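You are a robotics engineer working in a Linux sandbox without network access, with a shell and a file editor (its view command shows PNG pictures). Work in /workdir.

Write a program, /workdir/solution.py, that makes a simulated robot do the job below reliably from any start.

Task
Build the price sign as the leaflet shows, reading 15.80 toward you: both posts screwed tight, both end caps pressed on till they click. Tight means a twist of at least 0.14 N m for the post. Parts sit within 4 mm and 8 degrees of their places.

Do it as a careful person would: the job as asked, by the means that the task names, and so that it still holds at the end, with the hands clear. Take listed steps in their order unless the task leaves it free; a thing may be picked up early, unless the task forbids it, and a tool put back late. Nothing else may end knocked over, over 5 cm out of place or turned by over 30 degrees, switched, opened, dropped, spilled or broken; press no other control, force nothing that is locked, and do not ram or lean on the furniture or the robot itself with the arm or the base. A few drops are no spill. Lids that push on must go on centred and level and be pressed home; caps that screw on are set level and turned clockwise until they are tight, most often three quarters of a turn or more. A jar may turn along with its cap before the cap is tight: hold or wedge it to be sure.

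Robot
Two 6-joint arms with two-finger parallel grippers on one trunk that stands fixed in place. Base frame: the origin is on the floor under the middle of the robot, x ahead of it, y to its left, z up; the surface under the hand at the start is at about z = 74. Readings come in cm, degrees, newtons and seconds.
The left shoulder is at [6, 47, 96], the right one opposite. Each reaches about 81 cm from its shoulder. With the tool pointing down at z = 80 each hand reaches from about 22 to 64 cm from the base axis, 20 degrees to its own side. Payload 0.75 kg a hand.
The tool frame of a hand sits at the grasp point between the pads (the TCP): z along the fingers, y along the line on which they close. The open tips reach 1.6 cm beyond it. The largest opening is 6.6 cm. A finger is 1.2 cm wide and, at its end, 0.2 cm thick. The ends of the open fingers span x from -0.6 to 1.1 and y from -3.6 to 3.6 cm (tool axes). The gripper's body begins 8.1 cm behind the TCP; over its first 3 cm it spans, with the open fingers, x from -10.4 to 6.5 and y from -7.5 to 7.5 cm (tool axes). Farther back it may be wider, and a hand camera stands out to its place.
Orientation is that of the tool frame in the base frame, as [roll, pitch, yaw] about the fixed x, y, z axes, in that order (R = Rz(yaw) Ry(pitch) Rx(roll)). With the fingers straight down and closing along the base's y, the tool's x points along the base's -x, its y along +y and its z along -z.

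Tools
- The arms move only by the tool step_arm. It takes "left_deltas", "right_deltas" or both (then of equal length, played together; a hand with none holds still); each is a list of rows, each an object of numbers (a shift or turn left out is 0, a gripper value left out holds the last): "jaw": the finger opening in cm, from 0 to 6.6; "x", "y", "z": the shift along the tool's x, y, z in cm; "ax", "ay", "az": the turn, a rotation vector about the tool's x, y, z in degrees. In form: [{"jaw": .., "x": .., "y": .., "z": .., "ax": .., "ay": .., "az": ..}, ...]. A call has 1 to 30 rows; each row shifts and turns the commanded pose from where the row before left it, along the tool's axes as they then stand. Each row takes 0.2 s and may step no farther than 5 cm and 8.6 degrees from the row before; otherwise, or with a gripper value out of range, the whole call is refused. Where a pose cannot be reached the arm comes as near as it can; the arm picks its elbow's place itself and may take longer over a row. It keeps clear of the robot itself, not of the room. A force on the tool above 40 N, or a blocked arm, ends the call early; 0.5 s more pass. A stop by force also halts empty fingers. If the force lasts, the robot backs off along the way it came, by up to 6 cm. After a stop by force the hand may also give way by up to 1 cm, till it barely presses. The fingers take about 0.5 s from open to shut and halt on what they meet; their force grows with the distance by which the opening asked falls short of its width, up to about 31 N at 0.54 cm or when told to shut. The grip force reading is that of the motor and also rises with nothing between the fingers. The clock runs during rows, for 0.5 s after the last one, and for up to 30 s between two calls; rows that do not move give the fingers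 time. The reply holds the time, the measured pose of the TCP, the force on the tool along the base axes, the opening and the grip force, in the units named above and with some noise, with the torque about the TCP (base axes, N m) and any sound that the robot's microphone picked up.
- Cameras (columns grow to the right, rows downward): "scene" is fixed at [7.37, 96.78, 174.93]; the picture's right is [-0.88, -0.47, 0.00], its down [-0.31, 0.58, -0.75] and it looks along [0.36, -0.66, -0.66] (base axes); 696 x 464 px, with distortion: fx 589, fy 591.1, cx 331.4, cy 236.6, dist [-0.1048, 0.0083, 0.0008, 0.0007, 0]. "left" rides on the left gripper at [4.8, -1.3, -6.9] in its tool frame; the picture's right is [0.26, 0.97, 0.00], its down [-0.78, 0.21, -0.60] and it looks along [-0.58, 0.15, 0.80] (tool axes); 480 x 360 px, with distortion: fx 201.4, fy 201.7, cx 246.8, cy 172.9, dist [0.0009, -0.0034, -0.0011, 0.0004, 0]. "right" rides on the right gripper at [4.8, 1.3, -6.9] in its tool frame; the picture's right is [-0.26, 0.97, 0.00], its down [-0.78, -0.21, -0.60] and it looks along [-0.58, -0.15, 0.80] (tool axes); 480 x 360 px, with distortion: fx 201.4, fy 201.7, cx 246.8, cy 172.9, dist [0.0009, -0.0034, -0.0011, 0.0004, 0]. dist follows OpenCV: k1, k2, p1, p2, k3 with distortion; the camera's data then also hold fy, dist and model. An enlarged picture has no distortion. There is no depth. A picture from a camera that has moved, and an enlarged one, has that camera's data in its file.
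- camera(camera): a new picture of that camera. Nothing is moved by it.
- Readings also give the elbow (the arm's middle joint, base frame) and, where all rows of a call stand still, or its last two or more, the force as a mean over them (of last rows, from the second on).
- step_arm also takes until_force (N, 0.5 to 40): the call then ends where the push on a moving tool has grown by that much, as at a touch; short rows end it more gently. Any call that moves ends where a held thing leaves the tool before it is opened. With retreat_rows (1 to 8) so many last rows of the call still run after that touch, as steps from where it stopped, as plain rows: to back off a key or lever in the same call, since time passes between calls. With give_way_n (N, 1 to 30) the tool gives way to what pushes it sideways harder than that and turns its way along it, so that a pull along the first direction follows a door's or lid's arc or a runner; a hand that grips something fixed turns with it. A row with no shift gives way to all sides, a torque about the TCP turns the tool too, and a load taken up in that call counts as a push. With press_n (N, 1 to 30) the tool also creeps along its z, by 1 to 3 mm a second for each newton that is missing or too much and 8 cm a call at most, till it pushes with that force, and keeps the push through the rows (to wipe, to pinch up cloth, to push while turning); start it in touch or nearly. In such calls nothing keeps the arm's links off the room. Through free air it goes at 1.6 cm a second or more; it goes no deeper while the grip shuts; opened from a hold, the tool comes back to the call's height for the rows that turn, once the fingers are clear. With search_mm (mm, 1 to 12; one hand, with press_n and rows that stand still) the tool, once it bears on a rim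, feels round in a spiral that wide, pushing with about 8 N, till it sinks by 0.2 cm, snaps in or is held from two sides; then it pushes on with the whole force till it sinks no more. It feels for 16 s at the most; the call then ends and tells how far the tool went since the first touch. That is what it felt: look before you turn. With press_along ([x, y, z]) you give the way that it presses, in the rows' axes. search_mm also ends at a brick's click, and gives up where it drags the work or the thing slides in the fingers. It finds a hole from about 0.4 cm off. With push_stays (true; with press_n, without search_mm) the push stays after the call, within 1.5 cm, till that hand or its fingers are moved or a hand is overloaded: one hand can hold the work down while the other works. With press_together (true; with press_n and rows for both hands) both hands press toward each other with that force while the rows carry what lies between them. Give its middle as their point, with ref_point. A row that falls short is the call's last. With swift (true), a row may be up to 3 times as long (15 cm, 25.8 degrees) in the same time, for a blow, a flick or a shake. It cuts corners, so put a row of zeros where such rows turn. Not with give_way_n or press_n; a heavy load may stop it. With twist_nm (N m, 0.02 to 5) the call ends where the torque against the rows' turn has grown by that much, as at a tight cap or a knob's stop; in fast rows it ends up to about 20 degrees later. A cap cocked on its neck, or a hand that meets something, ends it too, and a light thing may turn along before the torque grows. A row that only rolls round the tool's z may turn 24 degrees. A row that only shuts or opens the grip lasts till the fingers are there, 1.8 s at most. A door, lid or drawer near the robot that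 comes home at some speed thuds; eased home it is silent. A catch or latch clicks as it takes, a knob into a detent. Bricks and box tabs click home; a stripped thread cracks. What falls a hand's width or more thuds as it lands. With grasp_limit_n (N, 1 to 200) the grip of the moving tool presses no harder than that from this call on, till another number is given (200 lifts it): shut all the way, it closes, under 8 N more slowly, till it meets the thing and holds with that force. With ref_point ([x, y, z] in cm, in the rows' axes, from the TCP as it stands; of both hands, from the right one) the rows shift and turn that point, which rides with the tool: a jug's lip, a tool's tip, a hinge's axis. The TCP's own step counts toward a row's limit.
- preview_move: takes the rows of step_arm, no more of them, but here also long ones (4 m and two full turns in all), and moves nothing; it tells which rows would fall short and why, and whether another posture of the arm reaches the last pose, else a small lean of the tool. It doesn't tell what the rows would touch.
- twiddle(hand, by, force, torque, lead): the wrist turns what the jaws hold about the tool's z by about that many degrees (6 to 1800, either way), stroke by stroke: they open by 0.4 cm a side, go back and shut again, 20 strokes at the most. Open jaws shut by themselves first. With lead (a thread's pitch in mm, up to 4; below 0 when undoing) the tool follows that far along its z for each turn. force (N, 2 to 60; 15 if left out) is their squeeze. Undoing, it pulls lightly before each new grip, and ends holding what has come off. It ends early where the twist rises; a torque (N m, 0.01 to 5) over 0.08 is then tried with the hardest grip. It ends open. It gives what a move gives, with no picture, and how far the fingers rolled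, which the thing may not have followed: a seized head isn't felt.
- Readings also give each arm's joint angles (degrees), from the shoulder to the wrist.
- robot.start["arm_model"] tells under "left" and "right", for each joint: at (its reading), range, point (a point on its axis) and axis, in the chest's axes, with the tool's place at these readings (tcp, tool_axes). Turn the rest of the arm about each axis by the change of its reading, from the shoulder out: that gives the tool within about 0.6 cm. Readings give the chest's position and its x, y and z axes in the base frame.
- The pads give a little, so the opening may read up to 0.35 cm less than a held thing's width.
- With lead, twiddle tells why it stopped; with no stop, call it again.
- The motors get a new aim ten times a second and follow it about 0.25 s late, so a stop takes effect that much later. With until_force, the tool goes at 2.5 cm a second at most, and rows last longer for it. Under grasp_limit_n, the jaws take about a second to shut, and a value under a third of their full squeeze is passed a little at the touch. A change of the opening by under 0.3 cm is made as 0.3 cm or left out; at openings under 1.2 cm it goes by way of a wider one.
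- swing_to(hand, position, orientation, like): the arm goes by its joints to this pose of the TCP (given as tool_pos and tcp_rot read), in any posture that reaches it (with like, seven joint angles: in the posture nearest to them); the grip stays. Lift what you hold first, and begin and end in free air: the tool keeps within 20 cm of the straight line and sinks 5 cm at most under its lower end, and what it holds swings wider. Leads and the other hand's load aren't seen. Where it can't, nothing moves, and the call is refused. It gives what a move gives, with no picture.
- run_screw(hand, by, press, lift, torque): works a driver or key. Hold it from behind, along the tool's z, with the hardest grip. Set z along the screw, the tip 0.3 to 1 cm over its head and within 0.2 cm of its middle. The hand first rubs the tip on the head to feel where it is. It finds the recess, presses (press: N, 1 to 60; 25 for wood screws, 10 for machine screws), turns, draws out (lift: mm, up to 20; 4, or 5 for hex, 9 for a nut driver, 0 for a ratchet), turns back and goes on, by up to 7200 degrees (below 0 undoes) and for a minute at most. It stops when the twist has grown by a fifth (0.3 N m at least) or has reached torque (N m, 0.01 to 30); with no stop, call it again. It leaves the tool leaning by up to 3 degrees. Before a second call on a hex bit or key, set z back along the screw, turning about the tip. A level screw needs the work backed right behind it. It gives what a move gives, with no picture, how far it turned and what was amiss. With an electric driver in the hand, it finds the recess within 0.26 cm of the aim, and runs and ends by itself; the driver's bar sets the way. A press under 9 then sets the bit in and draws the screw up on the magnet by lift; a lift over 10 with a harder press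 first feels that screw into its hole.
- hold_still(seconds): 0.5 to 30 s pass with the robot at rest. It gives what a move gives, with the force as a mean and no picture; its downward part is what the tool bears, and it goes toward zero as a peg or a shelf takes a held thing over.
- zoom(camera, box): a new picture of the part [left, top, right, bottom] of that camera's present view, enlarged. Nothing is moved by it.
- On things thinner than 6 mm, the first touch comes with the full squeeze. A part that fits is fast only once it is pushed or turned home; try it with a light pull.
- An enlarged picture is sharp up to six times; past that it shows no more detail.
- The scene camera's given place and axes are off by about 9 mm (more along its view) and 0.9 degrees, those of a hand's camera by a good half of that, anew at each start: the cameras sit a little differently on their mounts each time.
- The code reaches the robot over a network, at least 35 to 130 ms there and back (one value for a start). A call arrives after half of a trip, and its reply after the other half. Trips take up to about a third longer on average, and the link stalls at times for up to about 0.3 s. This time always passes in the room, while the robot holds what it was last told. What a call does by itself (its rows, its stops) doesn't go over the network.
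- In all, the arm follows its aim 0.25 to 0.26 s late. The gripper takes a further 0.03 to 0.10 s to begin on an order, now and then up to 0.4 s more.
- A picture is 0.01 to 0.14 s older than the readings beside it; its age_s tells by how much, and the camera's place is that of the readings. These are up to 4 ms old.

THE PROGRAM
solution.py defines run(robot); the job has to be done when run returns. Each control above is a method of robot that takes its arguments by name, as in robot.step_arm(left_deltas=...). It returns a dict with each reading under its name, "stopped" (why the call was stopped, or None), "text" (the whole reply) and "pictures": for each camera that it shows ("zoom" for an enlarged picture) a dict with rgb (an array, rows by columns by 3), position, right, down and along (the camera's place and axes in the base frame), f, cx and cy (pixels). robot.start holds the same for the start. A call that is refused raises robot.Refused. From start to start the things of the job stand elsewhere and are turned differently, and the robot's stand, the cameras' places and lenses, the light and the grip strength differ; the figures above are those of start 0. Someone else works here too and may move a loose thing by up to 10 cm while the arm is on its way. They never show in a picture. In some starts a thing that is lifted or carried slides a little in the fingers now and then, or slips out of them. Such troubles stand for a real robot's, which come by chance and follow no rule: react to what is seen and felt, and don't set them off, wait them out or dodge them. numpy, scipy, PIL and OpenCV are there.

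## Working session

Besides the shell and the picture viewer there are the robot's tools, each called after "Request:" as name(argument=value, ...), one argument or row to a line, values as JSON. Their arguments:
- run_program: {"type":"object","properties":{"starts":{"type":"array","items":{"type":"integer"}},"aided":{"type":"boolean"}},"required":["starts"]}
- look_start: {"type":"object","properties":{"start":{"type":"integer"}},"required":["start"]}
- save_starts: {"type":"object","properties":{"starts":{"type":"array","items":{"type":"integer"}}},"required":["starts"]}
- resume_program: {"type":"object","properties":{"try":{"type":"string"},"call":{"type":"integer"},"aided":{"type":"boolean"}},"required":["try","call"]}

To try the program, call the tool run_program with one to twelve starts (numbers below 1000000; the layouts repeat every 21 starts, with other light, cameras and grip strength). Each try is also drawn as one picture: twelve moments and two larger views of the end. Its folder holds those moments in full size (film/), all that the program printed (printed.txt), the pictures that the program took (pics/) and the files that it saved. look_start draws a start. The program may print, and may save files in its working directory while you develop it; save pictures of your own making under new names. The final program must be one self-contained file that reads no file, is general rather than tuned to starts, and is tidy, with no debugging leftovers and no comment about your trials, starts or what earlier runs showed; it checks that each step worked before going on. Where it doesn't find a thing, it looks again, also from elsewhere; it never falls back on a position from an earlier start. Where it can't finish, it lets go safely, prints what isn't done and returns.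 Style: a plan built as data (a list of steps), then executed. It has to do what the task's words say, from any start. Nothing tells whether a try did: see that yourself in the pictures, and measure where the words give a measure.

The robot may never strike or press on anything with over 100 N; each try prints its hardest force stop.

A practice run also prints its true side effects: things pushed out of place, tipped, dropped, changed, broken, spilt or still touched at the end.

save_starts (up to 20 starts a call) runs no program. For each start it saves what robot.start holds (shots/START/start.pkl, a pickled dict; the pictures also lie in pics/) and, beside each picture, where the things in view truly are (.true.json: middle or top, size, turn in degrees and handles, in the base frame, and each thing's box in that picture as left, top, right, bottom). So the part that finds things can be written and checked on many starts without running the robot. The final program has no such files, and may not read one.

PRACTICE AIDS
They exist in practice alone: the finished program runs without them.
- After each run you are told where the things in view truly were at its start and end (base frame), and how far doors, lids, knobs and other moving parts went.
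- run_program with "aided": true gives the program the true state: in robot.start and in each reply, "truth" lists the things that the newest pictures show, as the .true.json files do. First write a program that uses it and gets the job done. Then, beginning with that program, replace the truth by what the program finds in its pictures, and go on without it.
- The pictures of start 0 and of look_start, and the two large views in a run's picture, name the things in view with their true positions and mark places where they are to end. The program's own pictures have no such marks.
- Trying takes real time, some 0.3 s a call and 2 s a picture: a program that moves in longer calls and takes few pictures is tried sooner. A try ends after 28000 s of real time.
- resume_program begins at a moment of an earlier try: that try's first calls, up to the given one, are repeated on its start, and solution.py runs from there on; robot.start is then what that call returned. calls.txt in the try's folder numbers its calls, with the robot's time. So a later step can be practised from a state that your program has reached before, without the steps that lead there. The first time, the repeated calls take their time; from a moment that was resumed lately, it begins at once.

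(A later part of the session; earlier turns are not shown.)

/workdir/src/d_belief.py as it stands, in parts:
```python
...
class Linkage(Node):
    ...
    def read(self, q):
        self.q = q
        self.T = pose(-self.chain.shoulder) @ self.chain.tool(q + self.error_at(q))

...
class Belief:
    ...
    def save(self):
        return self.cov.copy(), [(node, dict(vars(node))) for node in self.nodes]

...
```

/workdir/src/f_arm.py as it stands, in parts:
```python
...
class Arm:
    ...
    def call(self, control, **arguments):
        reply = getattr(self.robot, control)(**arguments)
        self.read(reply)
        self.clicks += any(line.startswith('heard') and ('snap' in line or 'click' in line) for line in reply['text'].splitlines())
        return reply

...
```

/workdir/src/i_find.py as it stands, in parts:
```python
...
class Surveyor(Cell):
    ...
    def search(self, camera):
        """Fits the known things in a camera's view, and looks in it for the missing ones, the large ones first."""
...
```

Request:
run_program(
  starts=[1011,1012,1013,1014,1015,1016,1017,1018,1019,1020,1021,1022],
)

```text
start 1011: the program ran to its end; ended at 1328 s after 1132 calls; force stops 1, the hardest at 40 N; side effects: none; picture: runs/057_start1011/film.png
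truly, at the start (base frame, cm): sign frame middle [35.6, -25.6, 79.5], turned 89.0 degrees; figure one tile middle [51.5, 16.9, 77.6], turned -90.0 degrees; figure five tile middle [58.5, 27.7, 77.6], turned -90.0 degrees; point tile middle [51.5, 22.3, 77.6], turned -90.0 degrees; figure eight tile middle [51.5, 33.1, 77.6], turned -90.0 degrees; figure zero tile middle [58.5, 33.1, 77.6], turned -90.0 degrees; top rail middle [53.1, -37.5, 75.4], turned 101.0 degrees; offer card middle [64.0, -35.0, 78.1], turned -90.0 degrees; post middle [38.7, 10.0, 75.2], turned 97.0 degrees; post middle [70.9, -19.4, 75.2], turned 44.0 degrees; end cap middle [46.4, 12.8, 75.1], turned -104.0 degrees; end cap middle [50.2, -5.5, 75.1], turned 53.0 degrees; figure nine tile middle [58.5, 16.9, 77.6], turned -90.0 degrees; figure three tile middle [51.5, 27.7, 77.6], turned -90.0 degrees; figure six tile middle [58.5, 22.3, 77.6], turned -90.0 degrees; sign base middle [60.0, -5.0, 75.2], turned -90.0 degrees
truly, at the end (base frame, cm): sign frame middle [35.4, 3.1, 89.0], turned -91.0 degrees; figure one tile middle [35.5, 9.5, 88.7], turned -91.0 degrees; figure five tile middle [35.4, 5.3, 88.7], turned -91.0 degrees; point tile middle [35.3, 1.0, 88.7], turned -91.0 degrees; figure eight tile middle [35.3, -3.3, 88.7], turned -91.0 degrees; figure zero tile middle [35.2, -7.6, 88.7], turned -92.0 degrees; top rail middle [35.4, 3.2, 93.3], turned 89.0 degrees; offer card middle [35.4, 3.3, 97.1], turned -91.0 degrees; post middle [35.6, 12.1, 80.2], turned -167.0 degrees; post middle [35.2, -5.9, 80.2], turned -65.0 degrees; end cap middle [35.6, 16.7, 94.4], turned -45.0 degrees; end cap middle [35.1, -10.5, 94.4], turned 66.0 degrees
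The sign is built.

start 1012: the program ran to its end; ended at 1405 s after 1089 calls; force stops 0; side effects: none; picture: runs/057_start1012/film.png
truly, at the start (base frame, cm): sign frame middle [42.3, -8.5, 79.5], turned -7.0 degrees; figure one tile middle [46.5, 31.9, 77.6], turned -90.0 degrees; figure five tile middle [53.5, 42.7, 77.6], turned -90.0 degrees; point tile middle [46.5, 37.3, 77.6], turned -90.0 degrees; figure eight tile middle [46.5, 48.1, 77.6], turned -90.0 degrees; figure zero tile middle [53.5, 48.1, 77.6], turned -90.0 degrees; top rail middle [46.8, -33.3, 75.4], turned -95.0 degrees; offer card middle [59.0, -20.0, 78.1], turned -90.0 degrees; post middle [41.8, 44.4, 75.2], turned -59.0 degrees; post middle [39.7, -21.4, 75.2], turned -103.0 degrees; end cap middle [43.7, 16.9, 75.1], turned -119.0 degrees; end cap middle [33.2, 16.2, 75.1], turned -36.0 degrees; sign base middle [55.0, 10.0, 75.2], turned -90.0 degrees; figure nine tile middle [53.5, 31.9, 77.6], turned -90.0 degrees; figure six tile middle [53.5, 37.3, 77.6], turned -90.0 degrees; figure three tile middle [46.5, 42.7, 77.6], turned -90.0 degrees
truly, at the end (base frame, cm): sign frame middle [36.1, 5.4, 89.0], turned -89.0 degrees; figure one tile middle [35.9, 11.9, 88.7], turned -89.0 degrees; figure five tile middle [36.0, 7.5, 88.7], turned -89.0 degrees; point tile middle [36.1, 3.3, 88.7], turned -88.0 degrees; figure eight tile middle [36.2, -1.0, 88.7], turned -89.0 degrees; figure zero tile middle [36.3, -5.3, 88.7], turned -89.0 degrees; top rail middle [36.0, 5.4, 93.3], turned -89.0 degrees; offer card middle [36.0, 5.4, 97.1], turned -89.0 degrees; post middle [35.8, 14.5, 80.2], turned 125.0 degrees; post middle [36.3, -3.5, 80.2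], turned -14.0 degrees; end cap middle [35.8, 19.0, 94.4], turned 150.0 degrees; end cap middle [36.3, -8.2, 94.4], turned -115.0 degrees
The sign is built.

start 1013: the program ran to its end; ended at 1500 s after 1143 calls; force stops 1, the hardest at 40 N; side effects: none; picture: runs/057_start1013/film.png
truly, at the start (base frame, cm): sign frame middle [53.8, -30.6, 79.5], turned -78.0 degrees; figure one tile middle [51.5, 26.9, 77.6], turned -90.0 degrees; figure five tile middle [58.5, 37.7, 77.6], turned -90.0 degrees; point tile middle [51.5, 32.3, 77.6], turned -90.0 degrees; figure eight tile middle [51.5, 43.1, 77.6], turned -90.0 degrees; figure zero tile middle [58.5, 43.1, 77.6], turned -90.0 degrees; top rail middle [30.6, -10.2, 75.4], turned 79.0 degrees; offer card middle [64.0, -25.0, 78.1], turned -90.0 degrees; post middle [45.1, 16.7, 75.2], turned 160.0 degrees; post middle [43.0, 4.8, 75.2], turned -19.0 degrees; end cap middle [51.2, 11.2, 75.1], turned 6.0 degrees; end cap middle [49.2, -5.2, 75.1], turned -111.0 degrees; figure nine tile middle [58.5, 26.9, 77.6], turned -90.0 degrees; figure three tile middle [51.5, 37.7, 77.6], turned -90.0 degrees; figure six tile middle [58.5, 32.3, 77.6], turned -90.0 degrees; sign base middle [60.0, 5.0, 75.2], turned -90.0 degrees
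truly, at the end (base frame, cm): sign frame middle [36.2, 3.5, 89.0], turned -90.0 degrees; figure one tile middle [36.2, 9.9, 88.7], turned -90.0 degrees; figure five tile middle [36.2, 5.6, 88.7], turned -90.0 degrees; point tile middle [36.1, 1.4, 88.7], turned -90.0 degrees; figure eight tile middle [36.1, -3.0, 88.7], turned -90.0 degrees; figure zero tile middle [36.1, -7.3, 88.7], turned -90.0 degrees; top rail middle [36.2, 3.5, 93.3], turned -90.0 degrees; offer card middle [36.2, 3.5, 97.1], turned -90.0 degrees; post middle [36.2, 12.4, 80.2], turned -116.0 degrees; post middle [36.1, -5.6, 80.2], turned 9.0 degrees; end cap middle [36.3, 17.1, 94.4], turned -72.0 degrees; end cap middle [36.1, -10.1, 94.4], turned -50.0 degrees
Trying to lay the left post ready: the left post is not where it was
Trying to lay the frame ready: the right arm was stopped: stopped in row 5 (right hand): the held thing left the tool; the commanded pose is now the measured one
The sign is built.

start 1014: the program ran to its end; ended at 1515 s after 1289 calls; force stops 3, the hardest at 40 N; side effects: none; picture: runs/057_start1014/film.png
truly, at the start (base frame, cm): sign frame middle [36.2, -11.3, 79.5], turned -63.0 degrees; figure one tile middle [56.5, 31.9, 77.6], turned -90.0 degrees; figure five tile middle [63.5, 42.7, 77.6], turned -90.0 degrees; point tile middle [56.5, 37.3, 77.6], turned -90.0 degrees; figure eight tile middle [56.5, 48.1, 77.6], turned -90.0 degrees; figure zero tile middle [63.5, 48.1, 77.6], turned -90.0 degrees; top rail middle [54.5, -20.3, 75.4], turned -73.0 degrees; offer card middle [69.0, -20.0, 78.1], turned -90.0 degrees; post middle [41.7, 24.6, 75.2], turned -158.0 degrees; post middle [53.9, 6.7, 75.2], turned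 122.0 degrees; end cap middle [49.6, 21.3, 75.1], turned -98.0 degrees; end cap middle [42.2, 9.3, 75.1], turned -180.0 degrees; figure three tile middle [56.5, 42.7, 77.6], turned -90.0 degrees; figure nine tile middle [63.5, 31.9, 77.6], turned -90.0 degrees; figure six tile middle [63.5, 37.3, 77.6], turned -90.0 degrees; sign base middle [65.0, 10.0, 75.2], turned -90.0 degrees
truly, at the end (base frame, cm): sign frame middle [35.4, 4.1, 89.0], turned -92.0 degrees; figure one tile middle [35.6, 10.5, 88.7], turned -92.0 degrees; figure five tile middle [35.5, 6.2, 88.7], turned -92.0 degrees; point tile middle [35.3, 1.9, 88.7], turned -92.0 degrees; figure eight tile middle [35.3, -2.4, 88.7], turned -92.0 degrees; figure zero tile middle [35.1, -6.6, 88.7], turned -92.0 degrees; top rail middle [35.4, 4.1, 93.3], turned -92.0 degrees; offer card middle [35.4, 4.2, 97.1], turned -92.0 degrees; post middle [35.7, 13.1, 80.2], turned -47.0 degrees; post middle [35.2, -4.9, 80.2], turned 47.0 degrees; end cap middle [35.8, 17.7, 94.4], turned -124.0 degrees; end cap middle [35.0, -9.5, 94.4], turned 111.0 degrees
Trying to lay the left cap ready: the left cap is not where it was
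The sign is built.

start 1015: the program ran to its end; ended at 1381 s after 1079 calls; force stops 0; side effects: none; picture: runs/057_start1015/film.png
truly, at the start (base frame, cm): sign frame middle [35.1, -20.7, 79.5], turned 130.0 degrees; figure one tile middle [51.5, 31.9, 77.6], turned -90.0 degrees; figure five tile middle [58.5, 42.7, 77.6], turned -90.0 degrees; point tile middle [51.5, 37.3, 77.6], turned -90.0 degrees; figure eight tile middle [51.5, 48.1, 77.6], turned -90.0 degrees; figure zero tile middle [58.5, 48.1, 77.6], turned -90.0 degrees; top rail middle [56.9, -25.5, 75.4], turned -84.0 degrees; offer card middle [64.0, -20.0, 78.1], turned -90.0 degrees; post middle [37.0, 34.6, 75.2], turned 116.0 degrees; post middle [47.5, -1.2, 75.2], turned -25.0 degrees; end cap middle [71.4, 23.7, 75.1], turned -52.0 degrees; end cap middle [47.1, 14.2, 75.1], turned 52.0 degrees; sign base middle [60.0, 10.0, 75.2], turned -90.0 degrees; figure nine tile middle [58.5, 31.9, 77.6], turned -90.0 degrees; figure three tile middle [51.5, 42.7, 77.6], turned -90.0 degrees
truly, at the end (base frame, cm): sign frame middle [35.1, 3.4, 89.0], turned -87.0 degrees; figure one tile middle [34.8, 9.8, 88.7], turned -87.0 degrees; figure five tile middle [34.9, 5.6, 88.7], turned -86.0 degrees; point tile middle [35.2, 1.2, 88.7], turned -87.0 degrees; figure eight tile middle [35.4, -3.1, 88.7], turned -87.0 degrees; figure zero tile middle [35.6, -7.4, 88.7], turned -87.0 degrees; top rail middle [35.1, 3.4, 93.3], turned -87.0 degrees; offer card middle [35.1, 3.4, 97.1], turned -87.0 degrees; post middle [34.6, 12.3, 80.2], turned -87.0 degrees; post middle [35.6, -5.7, 80.2], turned -65.0 degrees; end cap middle [34.3, 17.0, 94.4], turned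 149.0 degrees; end cap middle [35.8, -10.2, 94.4], turned -17.0 degrees
The sign is built.

start 1016: the program ran to its end; ended at 1353 s after 1145 calls; force stops 4, the hardest at 40 N; side effects: none; picture: runs/057_start1016/film.png
truly, at the start (base frame, cm): sign frame middle [54.6, -23.3, 79.5], turned -84.0 degrees; figure one tile middle [56.5, 31.9, 77.6], turned -90.0 degrees; figure five tile middle [63.5, 42.7, 77.6], turned -90.0 degrees; point tile middle [56.5, 37.3, 77.6], turned -90.0 degrees; figure eight tile middle [56.5, 48.1, 77.6], turned -90.0 degrees; figure zero tile middle [63.5, 48.1, 77.6], turned -90.0 degrees; top rail middle [62.6, -25.1, 75.4], turned -92.0 degrees; offer card middle [69.0, -20.0, 78.1], turned -90.0 degrees; post middle [47.2, 38.6, 75.2], turned -149.0 degrees; post middle [44.4, -11.3, 75.2], turned 47.0 degrees; end cap middle [50.2, 14.2, 75.1], turned 15.0 degrees; end cap middle [56.6, 4.3, 75.1], turned -163.0 degrees; sign base middle [65.0, 10.0, 75.2], turned -90.0 degrees; figure nine tile middle [63.5, 31.9, 77.6], turned -90.0 degrees
truly, at the end (base frame, cm): sign frame middle [36.8, 4.5, 89.0], turned -87.0 degrees; figure one tile middle [36.5, 10.9, 88.7], turned -86.0 degrees; figure five tile middle [36.7, 6.6, 88.7], turned -87.0 degrees; point tile middle [36.9, 2.4, 88.7], turned -86.0 degrees; figure eight tile middle [37.2, -2.0, 88.7], turned -87.0 degrees; figure zero tile middle [37.4, -6.2, 88.7], turned -87.0 degrees; top rail middle [36.9, 4.4, 93.3], turned -87.0 degrees; offer card middle [36.9, 4.4, 97.1], turned -87.0 degrees; post middle [36.3, 13.5, 80.2], turned 77.0 degrees; post middle [37.3, -4.5, 80.2], turned -175.0 degrees; end cap middle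 [36.1, 18.1, 94.4], turned -2.0 degrees; end cap middle [37.5, -9.1, 94.4], turned 36.0 degrees
Trying to screw the left post tight: the left post is not where it was
Trying to seat the rail: the rail is not where it was
The sign is built.

start 1017: the program ran to its end; ended at 1425 s after 1135 calls; force stops 0; side effects: none; picture: runs/057_start1017/film.png
truly, at the start (base frame, cm): sign frame middle [49.5, -26.6, 79.5], turned 89.0 degrees; figure one tile middle [46.5, 31.9, 77.6], turned -90.0 degrees; figure five tile middle [53.5, 42.7, 77.6], turned -90.0 degrees; point tile middle [46.5, 37.3, 77.6], turned -90.0 degrees; figure eight tile middle [46.5, 48.1, 77.6], turned -90.0 degrees; figure zero tile middle [53.5, 48.1, 77.6], turned -90.0 degrees; top rail middle [31.5, -25.5, 75.4], turned -75.0 degrees; offer card middle [59.0, -20.0, 78.1], turned -90.0 degrees; post middle [42.6, 23.4, 75.2], turned -178.0 degrees; post middle [38.2, 15.6, 75.2], turned 10.0 degrees; end cap middle [39.2, 36.9, 75.1], turned -96.0 degrees; end cap middle [45.7, 3.5, 75.1], turned -113.0 degrees; sign base middle [55.0, 10.0, 75.2], turned -90.0 degrees; figure nine tile middle [53.5, 31.9, 77.6], turned -90.0 degrees; figure six tile middle [53.5, 37.3, 77.6], turned -90.0 degrees; figure three tile middle [46.5, 42.7, 77.6], turned -90.0 degrees
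truly, at the end (base frame, cm): sign frame middle [35.6, 3.6, 89.0], turned -88.0 degrees; figure one tile middle [35.3, 10.0, 88.7], turned -88.0 degrees; figure five tile middle [35.5, 5.8, 88.7], turned -88.0 degrees; point tile middle [35.7, 1.5, 88.7], turned -88.0 degrees; figure eight tile middle [35.9, -2.8, 88.7], turned -88.0 degrees; figure zero tile middle [36.0, -7.1, 88.7], turned -88.0 degrees; top rail middle [35.6, 3.7, 93.3], turned 92.0 degrees; offer card middle [35.6, 3.7, 97.1], turned -88.0 degrees; post middle [35.3, 12.6, 80.2], turned 128.0 degrees; post middle [36.0, -5.4, 80.2], turned 121.0 degrees; end cap middle [35.0, 17.2, 94.4], turned -167.0 degrees; end cap middle [36.1, -10.0, 94.4], turned -146.0 degrees
Trying to lay the frame ready: the right arm was stopped: stopped in row 4 (right hand): the held thing left the tool; the commanded pose is now the measured one
Trying to seat the rail: the right arm was stopped: stopped in row 6 (right hand): the held thing left the tool; the commanded pose is now the measured one
The sign is built.

start 1018: the program ran to its end; ended at 1407 s after 1138 calls; force stops 0; side effects: none; picture: runs/057_start1018/film.png
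truly, at the start (base frame, cm): sign frame middle [50.5, -24.9, 79.5], turned -88.0 degrees; figure one tile middle [51.5, 26.9, 77.6], turned -90.0 degrees; figure five tile middle [58.5, 37.7, 77.6], turned -90.0 degrees; point tile middle [51.5, 32.3, 77.6], turned -90.0 degrees; figure eight tile middle [51.5, 43.1, 77.6], turned -90.0 degrees; figure zero tile middle [58.5, 43.1, 77.6], turned -90.0 degrees; top rail middle [58.1, -25.3, 75.4], turned 100.0 degrees; offer card middle [64.0, -25.0, 78.1], turned -90.0 degrees; post middle [32.4, 17.3, 75.2], turned 114.0 degrees; post middle [38.1, -9.6, 75.2], turned 55.0 degrees; end cap middle [44.2, 8.7, 75.1], turned 26.0 degrees; end cap middle [47.3, -5.0, 75.1], turned 51.0 degrees; figure nine tile middle [58.5, 26.9, 77.6], turned -90.0 degrees; figure three tile middle [51.5, 37.7, 77.6], turned -90.0 degrees; sign base middle [60.0, 5.0, 75.2], turned -90.0 degrees; figure six tile middle [58.5, 32.3, 77.6], turned -90.0 degrees
truly, at the end (base frame, cm): sign frame middle [36.1, 3.4, 89.0], turned -92.0 degrees; figure one tile middle [36.4, 9.8, 88.7], turned -92.0 degrees; figure five tile middle [36.2, 5.5, 88.7], turned -92.0 degrees; point tile middle [36.1, 1.2, 88.7], turned -92.0 degrees; figure eight tile middle [35.9, -3.0, 88.7], turned -92.0 degrees; figure zero tile middle [35.7, -7.3, 88.7], turned -92.0 degrees; top rail middle [36.1, 3.5, 93.3], turned -92.0 degrees; offer card middle [36.1, 3.5, 97.1], turned -92.0 degrees; post middle [36.5, 12.4, 80.2], turned 73.0 degrees; post middle [35.8, -5.6, 80.2], turned -130.0 degrees; end cap middle [36.7, 17.0, 94.4], turned -57.0 degrees; end cap middle [35.6, -10.2, 94.4], turned 159.0 degrees
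The sign is built.

start 1019: the program ran to its end; ended at 1314 s after 1071 calls; force stops 0; side effects: none; picture: runs/057_start1019/film.png
truly, at the start (base frame, cm): sign frame middle [56.6, -16.2, 79.5], turned -90.0 degrees; figure one tile middle [56.5, 31.9, 77.6], turned -90.0 degrees; figure five tile middle [63.5, 42.7, 77.6], turned -90.0 degrees; point tile middle [56.5, 37.3, 77.6], turned -90.0 degrees; figure eight tile middle [56.5, 48.1, 77.6], turned -90.0 degrees; figure zero tile middle [63.5, 48.1, 77.6], turned -90.0 degrees; top rail middle [61.3, -25.1, 75.4], turned -89.0 degrees; offer card middle [69.0, -20.0, 78.1], turned -90.0 degrees; post middle [68.6, 32.2, 75.2], turned 82.0 degrees; post middle [38.0, -17.1, 75.2], turned -71.0 degrees; end cap middle [47.6, 24.2, 75.1], turned -43.0 degrees; end cap middle [44.5, 2.5, 75.1], turned -168.0 degrees; sign base middle [65.0, 10.0, 75.2], turned -90.0 degrees; figure nine tile middle [63.5, 31.9, 77.6], turned -90.0 degrees
truly, at the end (base frame, cm): sign frame middle [35.0, 3.5, 89.0], turned -93.0 degrees; figure one tile middle [35.4, 9.9, 88.7], turned -93.0 degrees; figure five tile middle [35.1, 5.6, 88.7], turned -93.0 degrees; point tile middle [34.9, 1.3, 88.7], turned -93.0 degrees; figure eight tile middle [34.7, -3.0, 88.7], turned -93.0 degrees; figure zero tile middle [34.4, -7.2, 88.7], turned -93.0 degrees; top rail middle [35.0, 3.6, 93.3], turned -93.0 degrees; offer card middle [35.0, 3.7, 97.1], turned -93.0 degrees; post middle [35.6, 12.5, 80.2], turned -170.0 degrees; post middle [34.6, -5.5, 80.2], turned -81.0 degrees; end cap middle [35.8, 17.1, 94.4], turned -151.0 degrees; end cap middle [34.2, -10.0, 94.4], turned -72.0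 degrees
The sign is built.

start 1020: the program ran to its end; ended at 1513 s after 1211 calls; force stops 3, the hardest at 40 N; side effects: none; picture: runs/057_start1020/film.png
truly, at the start (base frame, cm): sign frame middle [52.3, -22.7, 79.5], turned -90.0 degrees; figure one tile middle [56.5, 31.9, 77.6], turned -90.0 degrees; figure five tile middle [63.5, 42.7, 77.6], turned -90.0 degrees; point tile middle [56.5, 37.3, 77.6], turned -90.0 degrees; figure eight tile middle [56.5, 48.1, 77.6], turned -90.0 degrees; figure zero tile middle [63.5, 48.1, 77.6], turned -90.0 degrees; top rail middle [60.9, -20.8, 75.4], turned -76.0 degrees; offer card middle [69.0, -20.0, 78.1], turned -90.0 degrees; post middle [55.5, 11.1, 75.2], turned -113.0 degrees; post middle [41.0, -1.1, 75.2], turned -127.0 degrees; end cap middle [38.9, 34.3, 75.1], turned -50.0 degrees; end cap middle [47.3, -21.9, 75.1], turned -80.0 degrees; sign base middle [65.0, 10.0, 75.2], turned -90.0 degrees; figure nine tile middle [63.5, 31.9, 77.6], turned -90.0 degrees; figure three tile middle [56.5, 42.7, 77.6], turned -90.0 degrees
truly, at the end (base frame, cm): sign frame middle [35.5, 4.1, 89.0], turned -87.0 degrees; figure one tile middle [35.2, 10.5, 88.7], turned -87.0 degrees; figure five tile middle [35.4, 6.2, 88.7], turned -87.0 degrees; point tile middle [35.6, 1.9, 88.7], turned -87.0 degrees; top rail middle [35.5, 4.1, 93.3], turned -87.0 degrees; offer card middle [35.5, 4.1, 97.1], turned -87.0 degrees; post middle [35.1, 13.0, 80.2], turned 135.0 degrees; post middle [35.9, -4.9, 80.2], turned 159.0 degrees; end cap middle [34.8, 17.7, 94.4], turned -127.0 degrees; end cap middle [36.1, -9.5, 94.4], turned -50.0 degrees
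The sign is built.

start 1021: the program ran to its end; ended at 1400 s after 1138 calls; force stops 1, the hardest at 40 N; side effects: none; picture: runs/057_start1021/film.png
truly, at the start (base frame, cm): sign frame middle [34.2, -18.3, 79.5], turned 90.0 degrees; figure one tile middle [46.5, 31.9, 77.6], turned -90.0 degrees; figure five tile middle [53.5, 42.7, 77.6], turned -90.0 degrees; point tile middle [46.5, 37.3, 77.6], turned -90.0 degrees; figure eight tile middle [46.5, 48.1, 77.6], turned -90.0 degrees; figure zero tile middle [53.5, 48.1, 77.6], turned -90.0 degrees; top rail middle [52.5, -23.7, 75.4], turned -93.0 degrees; offer card middle [59.0, -20.0, 78.1], turned -90.0 degrees; post middle [39.0, 15.7, 75.2], turned 173.0 degrees; post middle [43.4, -7.2, 75.2], turned 138.0 degrees; end cap middle [40.2, 31.5, 75.1], turned -167.0 degrees; end cap middle [32.0, 9.3, 75.1], turned -67.0 degrees; sign base middle [55.0, 10.0, 75.2], turned -90.0 degrees; figure nine tile middle [53.5, 31.9, 77.6], turned -90.0 degrees; figure six tile middle [53.5, 37.3, 77.6], turned -90.0 degrees; figure three tile middle [46.5, 42.7, 77.6], turned -90.0 degrees
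truly, at the end (base frame, cm): sign frame middle [35.9, 3.6, 89.0], turned -90.0 degrees; figure one tile middle [35.9, 10.0, 88.7], turned -90.0 degrees; figure five tile middle [35.9, 5.7, 88.7], turned -90.0 degrees; figure eight tile middle [35.9, -2.8, 88.7], turned -90.0 degrees; top rail middle [35.9, 3.6, 93.3], turned -90.0 degrees; offer card middle [35.9, 3.6, 97.1], turned -90.0 degrees; post middle [36.0, 12.6, 80.2], turned -120.0 degrees; post middle [35.9, -5.4, 80.2], turned -178.0 degrees; end cap middle [35.9, 17.2, 94.4], turned -6.0 degrees; end cap middle [35.8, -10.0, 94.4], turned -33.0 degrees
Trying to press the left cap on: the left cap is not where it was
The sign is built.

start 1022: the program ran to its end; ended at 1456 s after 1198 calls; force stops 17, the hardest at 40 N; side effects: none; picture: runs/057_start1022/film.png
truly, at the start (base frame, cm): sign frame middle [50.2, -22.9, 79.5], turned 94.0 degrees; figure one tile middle [56.5, 31.9, 77.6], turned -90.0 degrees; figure five tile middle [63.5, 42.7, 77.6], turned -90.0 degrees; point tile middle [56.5, 37.3, 77.6], turned -90.0 degrees; figure eight tile middle [56.5, 48.1, 77.6], turned -90.0 degrees; figure zero tile middle [63.5, 48.1, 77.6], turned -90.0 degrees; top rail middle [61.1, -22.7, 75.4], turned -88.0 degrees; offer card middle [69.0, -20.0, 78.1], turned -90.0 degrees; post middle [38.4, 42.7, 75.2], turned 50.0 degrees; post middle [48.5, 3.0, 75.2], turned 63.0 degrees; end cap middle [47.8, 17.0, 75.1], turned 159.0 degrees; end cap middle [55.8, 18.0, 75.1], turned 27.0 degrees; sign base middle [65.0, 10.0, 75.2], turned -90.0 degrees; figure nine tile middle [63.5, 31.9, 77.6], turned -90.0 degrees; figure three tile middle [56.5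, 42.7, 77.6], turned -90.0 degrees
truly, at the end (base frame, cm): sign frame middle [38.2, 5.3, 89.0], turned -86.0 degrees; figure one tile middle [37.8, 11.7, 88.7], turned -87.0 degrees; point tile middle [38.4, 3.2, 88.7], turned -86.0 degrees; top rail middle [38.2, 5.3, 93.3], turned -87.0 degrees; offer card middle [38.2, 5.3, 97.1], turned -87.0 degrees; post middle [37.6, 14.3, 80.2], turned -110.0 degrees; post middle [38.8, -3.7, 80.2], turned 109.0 degrees; end cap middle [39.1, -8.2, 94.4], turned 16.0 degrees; end cap middle [37.4, 18.9, 94.4], turned -162.0 degrees
Trying to lay the left post ready: the left post is not where it was
Trying to seat the card: the card sticks in its slot
Trying to seat the card: the right arm was stopped: stopped in row 5 (right hand): the force on the tool passed its limit at 40 N (the readings are from after the stop); the commanded pose is now the measured one
Trying to seat the card: the right arm was stopped: stopped in row 5 (right hand): the force on the tool passed its limit at 40 N (the readings are from after the stop); the commanded pose is now the measured one
Trying to seat the card: the right arm was stopped: stopped in row 3 (right hand): the force on the tool passed its limit at 40 N (the readings are from after the stop); the commanded pose is now the measured one
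Trying to seat the card: the right arm was stopped: stopped in row 3 (right hand): the force on the tool passed its limit at 40 N (the readings are from after the stop); the commanded pose is now the measured one
Trying to seat the card: the right arm cannot reach that pose
The sign is built.
```

```bash
cd /workdir; ls runs/057_start1022 runs/057_start1022/film; python3 - <<'EOF'
import glob
from PIL import Image
ims=[]
for s in range(1011,1023):
    f=sorted(glob.glob(f'runs/057_start{s}/pics/*_zoom.png'),key=lambda p:int(p.split('/')[-1].split('_')[0]))
    f=[p for p in f if Image.open(p).size[0]>600][-1]
    ims.append(Image.open(f).convert('RGB').resize((464,309)))
W=Image.new('RGB',(464*3,309*4))
for k,i in enumerate(ims): W.paste(i,(k%3*464,k//3*309))
W.save('/tmp/m.png')
EOF
```

```text
runs/057_start1022:
calls.txt
film
film.png
pics
printed.txt
solution.py

runs/057_start1022/film:
00_0s.png
01_41s.png
02_90s.png
03_161s.png
04_246s.png
05_353s.png
06_488s.png
07_676s.png
08_879s.png
09_1088s.png
10_1273s.png
11_1456s.png
```

View /tmp/m.png

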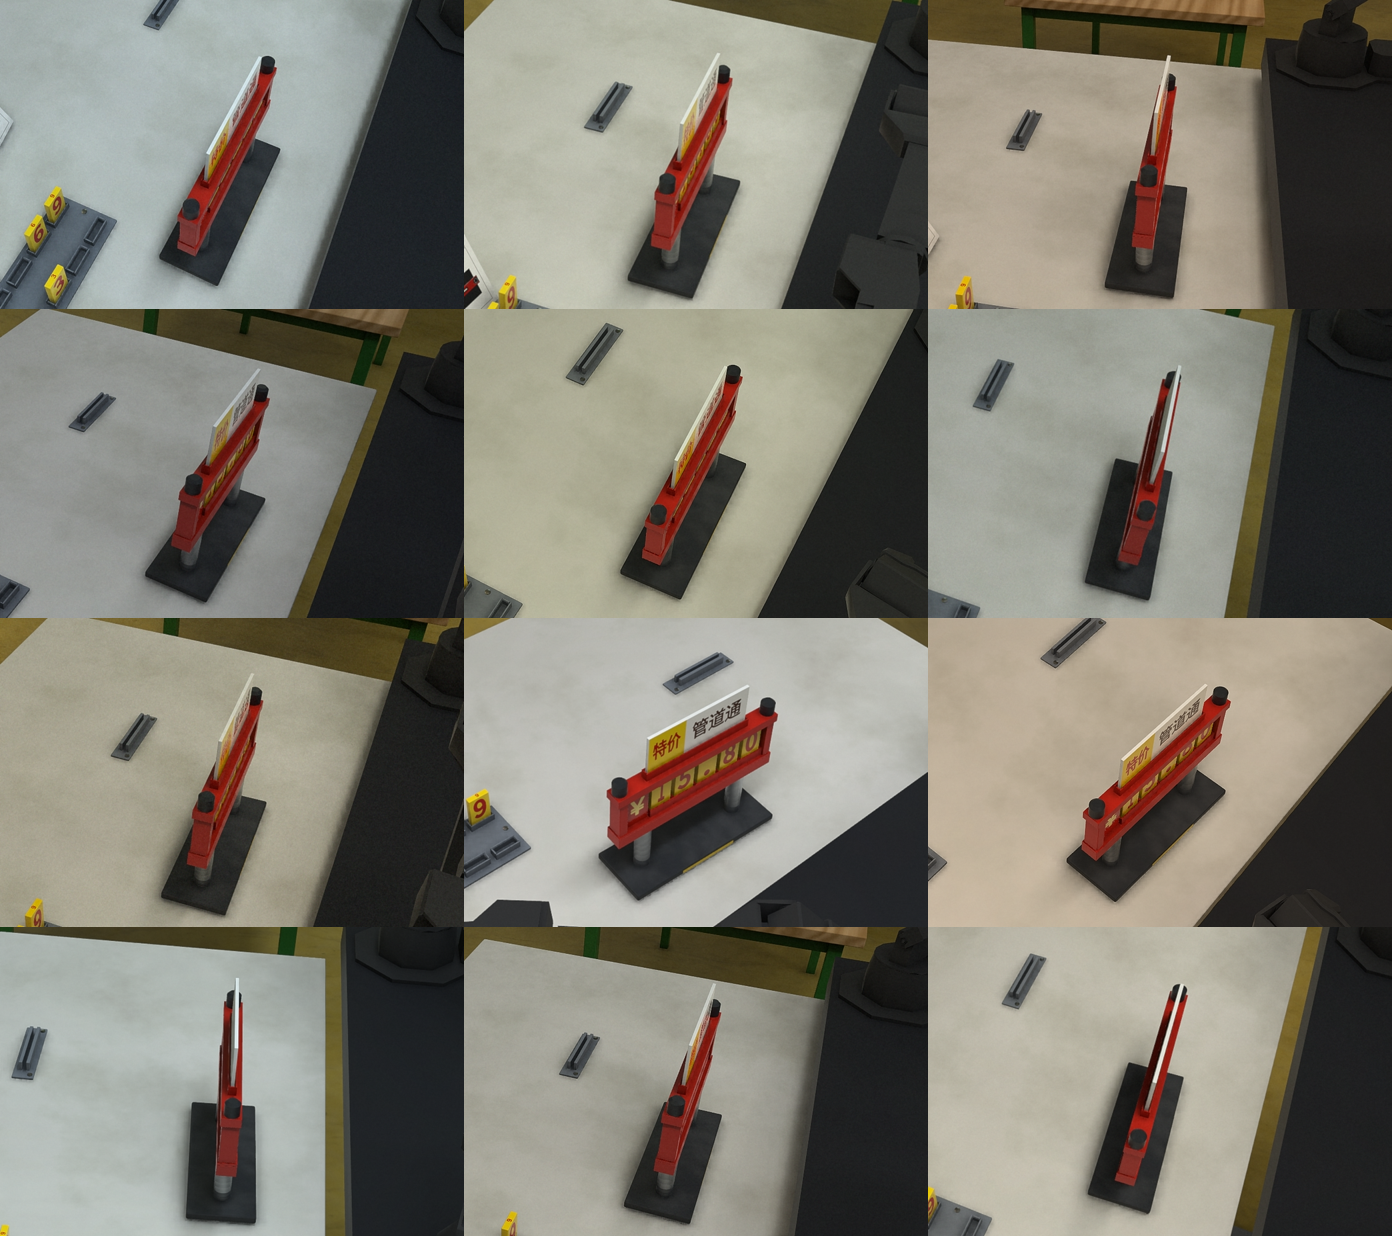

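View /workdir/runs/057_start1022/film.png

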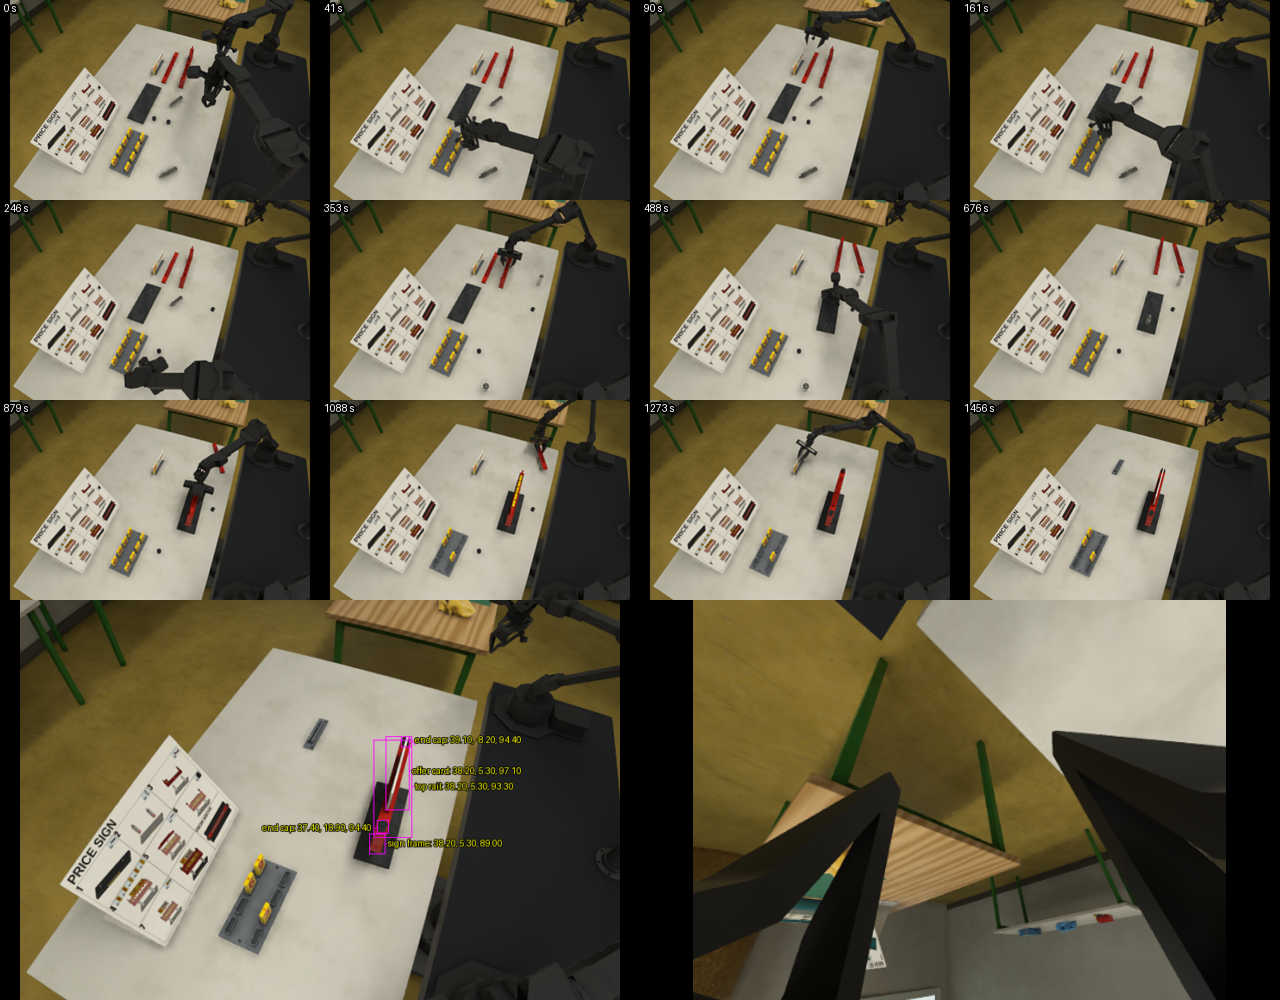

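```bash
cd /workdir && python3 - <<'EOF'
import glob
from PIL import Image
ims=[]
for s in range(1020,1023):
    f=sorted(glob.glob(f'runs/057_start{s}/pics/*_zoom.png'),key=lambda p:int(p.split('/')[-1].split('_')[0]))
    f=[p for p in f if Image.open(p).size[0]<600][-2]
    ims.append(Image.open(f).convert('RGB'))
W=Image.new('RGB',(480*3,360))
for k,i in enumerate(ims): W.paste(i,(k%3*480,0))
W.save('/tmp/m.png')
EOF
awk '$2>1245' runs/057_start1022/calls.txt | cut -c1-100 | awk '{printf "%s; ", $0} END{print ""}' | cut -c1-4500; cat runs/057_start1022/printed.txt | cut -c1-100
```

```text
1009 1245.5 s swing_to; 1010 1247.3 s step_arm; 1011 1247.5 s preview_move; 1012 1253.0 s step_arm; 1013 1253.1 s zoom; 1014 1254.6 s step_arm; 1015 1254.6 s zoom; 1016 1256.1 s step_arm; 1017 1256.9 s step_arm; 1018 1257.7 s step_arm; 1019 1259.5 s step_arm; 1020 1260.2 s step_arm; 1021 1261.0 s step_arm; 1022 1261.8 s step_arm; 1023 1262.6 s step_arm; 1024 1263.4 s step_arm; 1025 1264.2 s step_arm; 1026 1265.0 s step_arm; 1027 1265.8 s step_arm; 1028 1266.6 s step_arm; 1029 1267.4 s step_arm; 1030 1268.2 s step_arm; 1031 1269.0 s step_arm; 1032 1269.9 s step_arm; 1033 1270.7 s step_arm; 1034 1271.5 s step_arm; 1035 1272.3 s step_arm; 1036 1273.3 s step_arm; 1037 1274.1 s step_arm; 1038 1275.0 s step_arm; 1039 1276.0 s step_arm; 1040 1276.7 s step_arm; 1041 1277.5 s step_arm; 1042 1278.3 s step_arm; 1043 1279.6 s step_arm; 1044 1280.4 s step_arm; 1045 1281.7 s step_arm; 1046 1282.9 s step_arm; 1047 1283.7 s swing_to; 1048 1284.5 s step_arm; 1049 1285.6 s step_arm; 1050 1286.4 s swing_to; 1051 1287.2 s step_arm; 1052 1288.0 s step_arm; 1053 1288.6 s step_arm; 1054 1289.4 s swing_to; 1055 1290.3 s step_arm; 1056 1291.7 s step_arm; 1057 1292.4 s step_arm; 1058 1293.6 s step_arm; 1059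 1294.4 s swing_to; 1060 1295.2 s step_arm; 1061 1296.0 s step_arm; 1062 1296.9 s step_arm; 1063 1297.7 s swing_to; 1064 1298.5 s step_arm; 1065 1299.4 s step_arm; 1066 1300.2 s swing_to; 1067 1301.0 s step_arm; 1068 1301.9 s step_arm; 1069 1302.7 s swing_to; 1070 1304.0 s step_arm; 1071 1304.8 s swing_to; 1072 1306.0 s step_arm; 1073 1306.8 s swing_to; 1074 1308.1 s step_arm; 1075 1308.9 s swing_to; 1076 1310.2 s step_arm; 1077 1311.0 s swing_to; 1078 1311.7 s step_arm; 1079 1312.7 s step_arm; 1080 1313.5 s swing_to; 1081 1314.3 s step_arm; 1082 1315.3 s step_arm; 1083 1316.1 s swing_to; 1084 1316.9 s step_arm; 1085 1317.7 s swing_to; 1086 1318.5 s swing_to; 1087 1319.3 s step_arm; 1088 1320.9 s step_arm; 1089 1321.7 s swing_to; 1090 1322.5 s swing_to; 1091 1323.2 s swing_to; 1092 1324.0 s step_arm; 1093 1326.1 s step_arm; 1094 1326.9 s swing_to; 1095 1327.7 s swing_to; 1096 1328.5 s swing_to; 1097 1329.3 s step_arm; 1098 1330.9 s step_arm; 1099 1331.0 s preview_move; 1100 1332.2 s step_arm; 1101 1333.0 s swing_to; 1102 1333.8 s swing_to; 1103 1334.5 s swing_to; 1104 1335.3 s step_arm; 1105 1337.1 s step_arm; 1106 1337.2 s preview_move; 1107 1338.4 s step_arm; 1108 1339.2 s swing_to; 1109 1340.0 s swing_to; 1110 1340.8 s swing_to; 1111 1341.5 s step_arm; 1112 1343.1 s step_arm; 1113 1343.3 s preview_move; 1114 1347.8 s step_arm; 1115 1347.9 s zoom; 1116 1351.5 s step_arm; 1117 1351.6 s zoom; 1118 1353.4 s preview_move; 1119 1358.0 s step_arm; 1120 1358.1 s zoom; 1121 1359.3 s zoom; 1122 1362.1 s preview_move; 1123 1366.7 s step_arm; 1124 1366.8 s zoom; 1125 1367.4 s zoom; 1126 1369.3 s swing_to; 1127 1370.1 s swing_to; 1128 1370.9 s step_arm; 1129 1372.5 s step_arm; 1130 1373.5 s preview_move; 1131 1380.0 s step_arm; 1132 1380.1 s preview_move; 1133 1382.7 s step_arm; 1134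 1382.8 s zoom; 1135 1384.8 s step_arm; 1136 1384.9 s zoom; 1137 1386.7 s step_arm; 1138 1387.8 s step_arm; 1139 1389.7 s step_arm; 1140 1391.5 s step_arm; 1141 1391.5 s zoom; 1142 1391.7 s preview_move; 1143 1394.2 s step_arm; 1144 1394.3 s zoom; 1145 1395.8 s step_arm; 1146 1395.8 s zoom; 1147 1397.3 s step_arm; 1148 1398.3 s step_arm; 1149 1399.9 s step_arm; 1150 1399.9 s zoom; 1151 1400.3 s preview_move; 1152 1406.9 s step_arm; 1153 1406.9 s preview_move; 1154 1410.3 s step_arm; 1155 1410.4 s zoom; 1156 1412.1 s step_arm; 1157 1412.1 s zoom; 1158 1412.5 s preview_move; 1159 1417.1 s step_arm; 1160 1417.2 s zoom; 1161 1417.6 s zoom; 1162 1419.4 s preview_move; 1163 1424.0 s step_arm; 1164 1424.0 s zoom; 1165 1424.6 s zoom; 1166 1425.7 s step_arm; 1167 1426.5 s step_arm; 1168 1426.6 s zoom; 1169 1427.7 s step_arm; 1170 1428.4 s step_arm; 1171 1429.2 s step_arm; 1172 1430.0 s step_arm; 1173 1430.8 s step_arm; 1174 1431.6 s step_arm; 1175 1432.4 s step_arm; 1176 1433.2 s step_arm; 1177 1434.0 s step_arm; 1178 1434.8 s step_arm; 1179 1435.8 s step_arm; 1180 1436.5 s step_arm; 1181 1437.3 s step_arm; 1182 1438.1 s step_arm; 1183 1438.9 s step_arm; 1184 1439.7 s step_arm; 1185 1440.7 s step_arm; 1186 1441.5 s step_arm; 1187 1442.3 s swing_to; 1188 1442.4 s zoom; 1189 1444.5 s step_arm; 1190 1446.3 s step_arm; 1191 1446.4 s zoom; 1192 1446.9 s preview_move; 1193 1450.1 s step_arm; 1194 1450.2 s zoom; 1195 1450.8 s zoom; 1196 1451.7 s preview_move; 1197 1456.3 s step_arm; 1198
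Trying to lay the left post ready: the left post is not where it was
Trying to seat the card: the card sticks in its slot
Trying to seat the card: the right arm was stopped: stopped in row 5 (right hand): the force on the 
Trying to seat the card: the right arm was stopped: stopped in row 5 (right hand): the force on the 
Trying to seat the card: the right arm was stopped: stopped in row 3 (right hand): the force on the 
Trying to seat the card: the right arm was stopped: stopped in row 3 (right hand): the force on the 
Trying to seat the card: the right arm cannot reach that pose
The sign is built.
```

View /tmp/m.png

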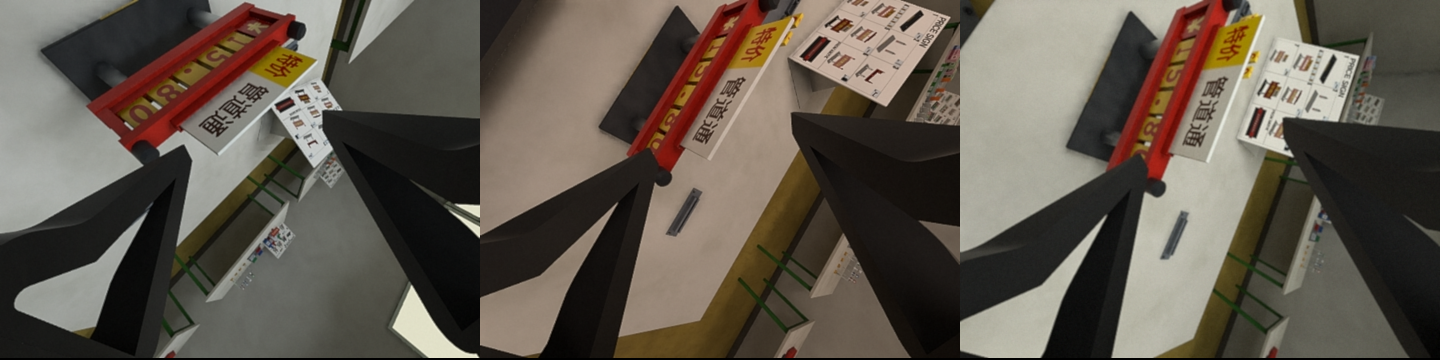

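```bash
cd /workdir && python3 - <<'EOF'
import glob,re,numpy as np
for f in sorted(glob.glob('runs/0[45][0-9]_*/log.txt')):
    run=int(f.split('/')[1][:3])
    if run<49: continue
    t=open(f).read()
    m=re.search(r'## \d+ seat the card call.*?(?=\n## )',t,re.S)
    if not m: continue
    b=m.group(0); j=re.findall(r'jaw (\S+) \S+ lean (\S+) skew (\S+) q (\[[^\]]*\])',b)
    if not j or float(j[0][2])<1: continue
    e=re.findall(r'ease \[([^\]]*)\] (\S+) \[([^\]]*)\]',b)
    print(f.split('/')[1],'skew %.0f'%float(j[0][2]),'jaw',j[0][0],'q3',j[0][3].strip('[]').split()[2],'n',len(e),'stops',b.count('passed its limit'),'maxF %.0f'%max(np.linalg.norm(np.array(x[2].split(),float)) for x in e),'picks',len(j))
EOF
cat dev/stub_card.py
```

```text
049_start284 skew 25 jaw 1.5 q3 44. n 18 stops 0 maxF 33 picks 1
049_start296 skew 25 jaw 1.46 q3 48. n 20 stops 3 maxF 32 picks 1
049_start305 skew 25 jaw 1.42 q3 44. n 21 stops 2 maxF 34 picks 1
049_start308 skew 25 jaw 1.38 q3 43. n 18 stops 1 maxF 35 picks 1
053_start329 skew 25 jaw 1.52 q3 43. n 14 stops 0 maxF 37 picks 1
053_start337 skew 25 jaw 1.43 q3 47. n 40 stops 3 maxF 39 picks 1
053_start338 skew 25 jaw 1.46 q3 47. n 18 stops 0 maxF 33 picks 1
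055_start1001 skew 25 jaw 1.46 q3 44. n 22 stops 4 maxF 36 picks 1
055_start342 skew 25 jaw 1.46 q3 46. n 28 stops 4 maxF 39 picks 1
055_start344 skew 25 jaw 1.4 q3 46. n 22 stops 6 maxF 35 picks 1
055_start350 skew 25 jaw 1.49 q3 43. n 22 stops 4 maxF 40 picks 1
055_start356 skew 25 jaw 1.49 q3 42. n 16 stops 0 maxF 34 picks 2
055_start357 skew 12 jaw 0.68 q3 49. n 23 stops 0 maxF 30 picks 1
055_start358 skew 25 jaw 1.36 q3 49. n 15 stops 0 maxF 29 picks 1
055_start359 skew 25 jaw 1.46 q3 47. n 21 stops 5 maxF 31 picks 1
055_start379 skew 25 jaw 1.37 q3 49. n 23 stops 2 maxF 32 picks 1
056_start363 skew 25 jaw 1.43 q3 48. n 23 stops 2 maxF 38 picks 1
056_start365 skew 25 jaw 1.44 q3 45. n 19 stops 0 maxF 34 picks 1
056_start371 skew 25 jaw 1.34 q3 44. n 16 stops 0 maxF 34 picks 1
056_start377 skew 25 jaw 1.4 q3 43. n 20 stops 4 maxF 38 picks 1
056_start378 skew 12 jaw 0.65 q3 50. n 15 stops 0 maxF 27 picks 1
056_start380 skew 25 jaw 1.4 q3 48. n 27 stops 0 maxF 32 picks 1
056_start392 skew 25 jaw 1.5 q3 43. n 15 stops 0 maxF 34 picks 1
056_start400 skew 25 jaw 1.4 q3 48. n 22 stops 4 maxF 37 picks 1
import sys, os; sys.path.insert(0,'/workdir/dev')
from drive import *
SEEN={}
def tell(c,tag):
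    for t in c.robot.truth: SEEN[t['name']]=t
    if 'offer card' in SEEN and 'top rail' in SEEN:
        true=np.subtract(SEEN['offer card']['centre'],SEEN['top rail']['centre']); bel=c.card.middle-c.rail.middle
        log('      >>',tag,'true',true,'tilt',SEEN['offer card']['tilt'],'belief-true',bel-true,'fresh' if any(t['name']=='offer card' for t in c.robot.truth) else 'STALE')
def run(robot):
    n=int(os.getcwd().split('start')[-1].split('/')[0]) if 'start' in os.getcwd() else int(abs(robot.start['left_ft_force'][0]*10+robot.start['right_tool_pos'][0]*100))
    mode,sign={371:(1,1),380:(1,-1),363:(1,1),365:(1,-1)}.get(n,(0,1)); log('MODE',os.getcwd(),mode,sign); once=[True]
    oh,ow,ol,oc=Builder.check_held,Builder.watch,Builder.lower,Builder.crown
    def check_held(s,arm,*a,**k):
        oh(s,arm,*a,**k)
        if arm.held is s.card: tell(s,'held')
    def watch(s,arm,place):
        if arm.held is s.card and mode==1 and once[0]:
            once[0]=False; s.card.T=s.card.T@pose(sign*np.array([1.0,0,-0.8])); tell(s,'spoilt')
        ow(s,arm,place)
        if arm.held is s.card: tell(s,'watched')
    def lower(s,arm,place,spin):
        if arm.held is s.card and mode==2 and once[0]:
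            once[0]=False; place=Place(place.parent,place.T@pose((sign*(0.5+0.15*(n%5)),0,0)),2.5,0.7)
        ol(s,arm,place,spin)
    def crown(s,*a):
        try: oc(s,*a)
        finally:
            if s.card.parent is s.frame: tell(s,'crowned')
    op=Builder.picture; count=[0]
    def picture(s,camera,*a,**k):
        v=op(s,camera,*a,**k)
        if s.holder(s.card) and count[0]<16:
            count[0]+=1
            for t in s.robot.truth: SEEN[t['name']]=t
            s.dev=(v,dict(SEEN)); save_state(s,'w%02d'%count[0]); del s.dev
        return v
    Builder.picture=picture
    Builder.check_held,Builder.watch,Builder.lower,Builder.crown=check_held,watch,lower,crown
    drive(robot)
```

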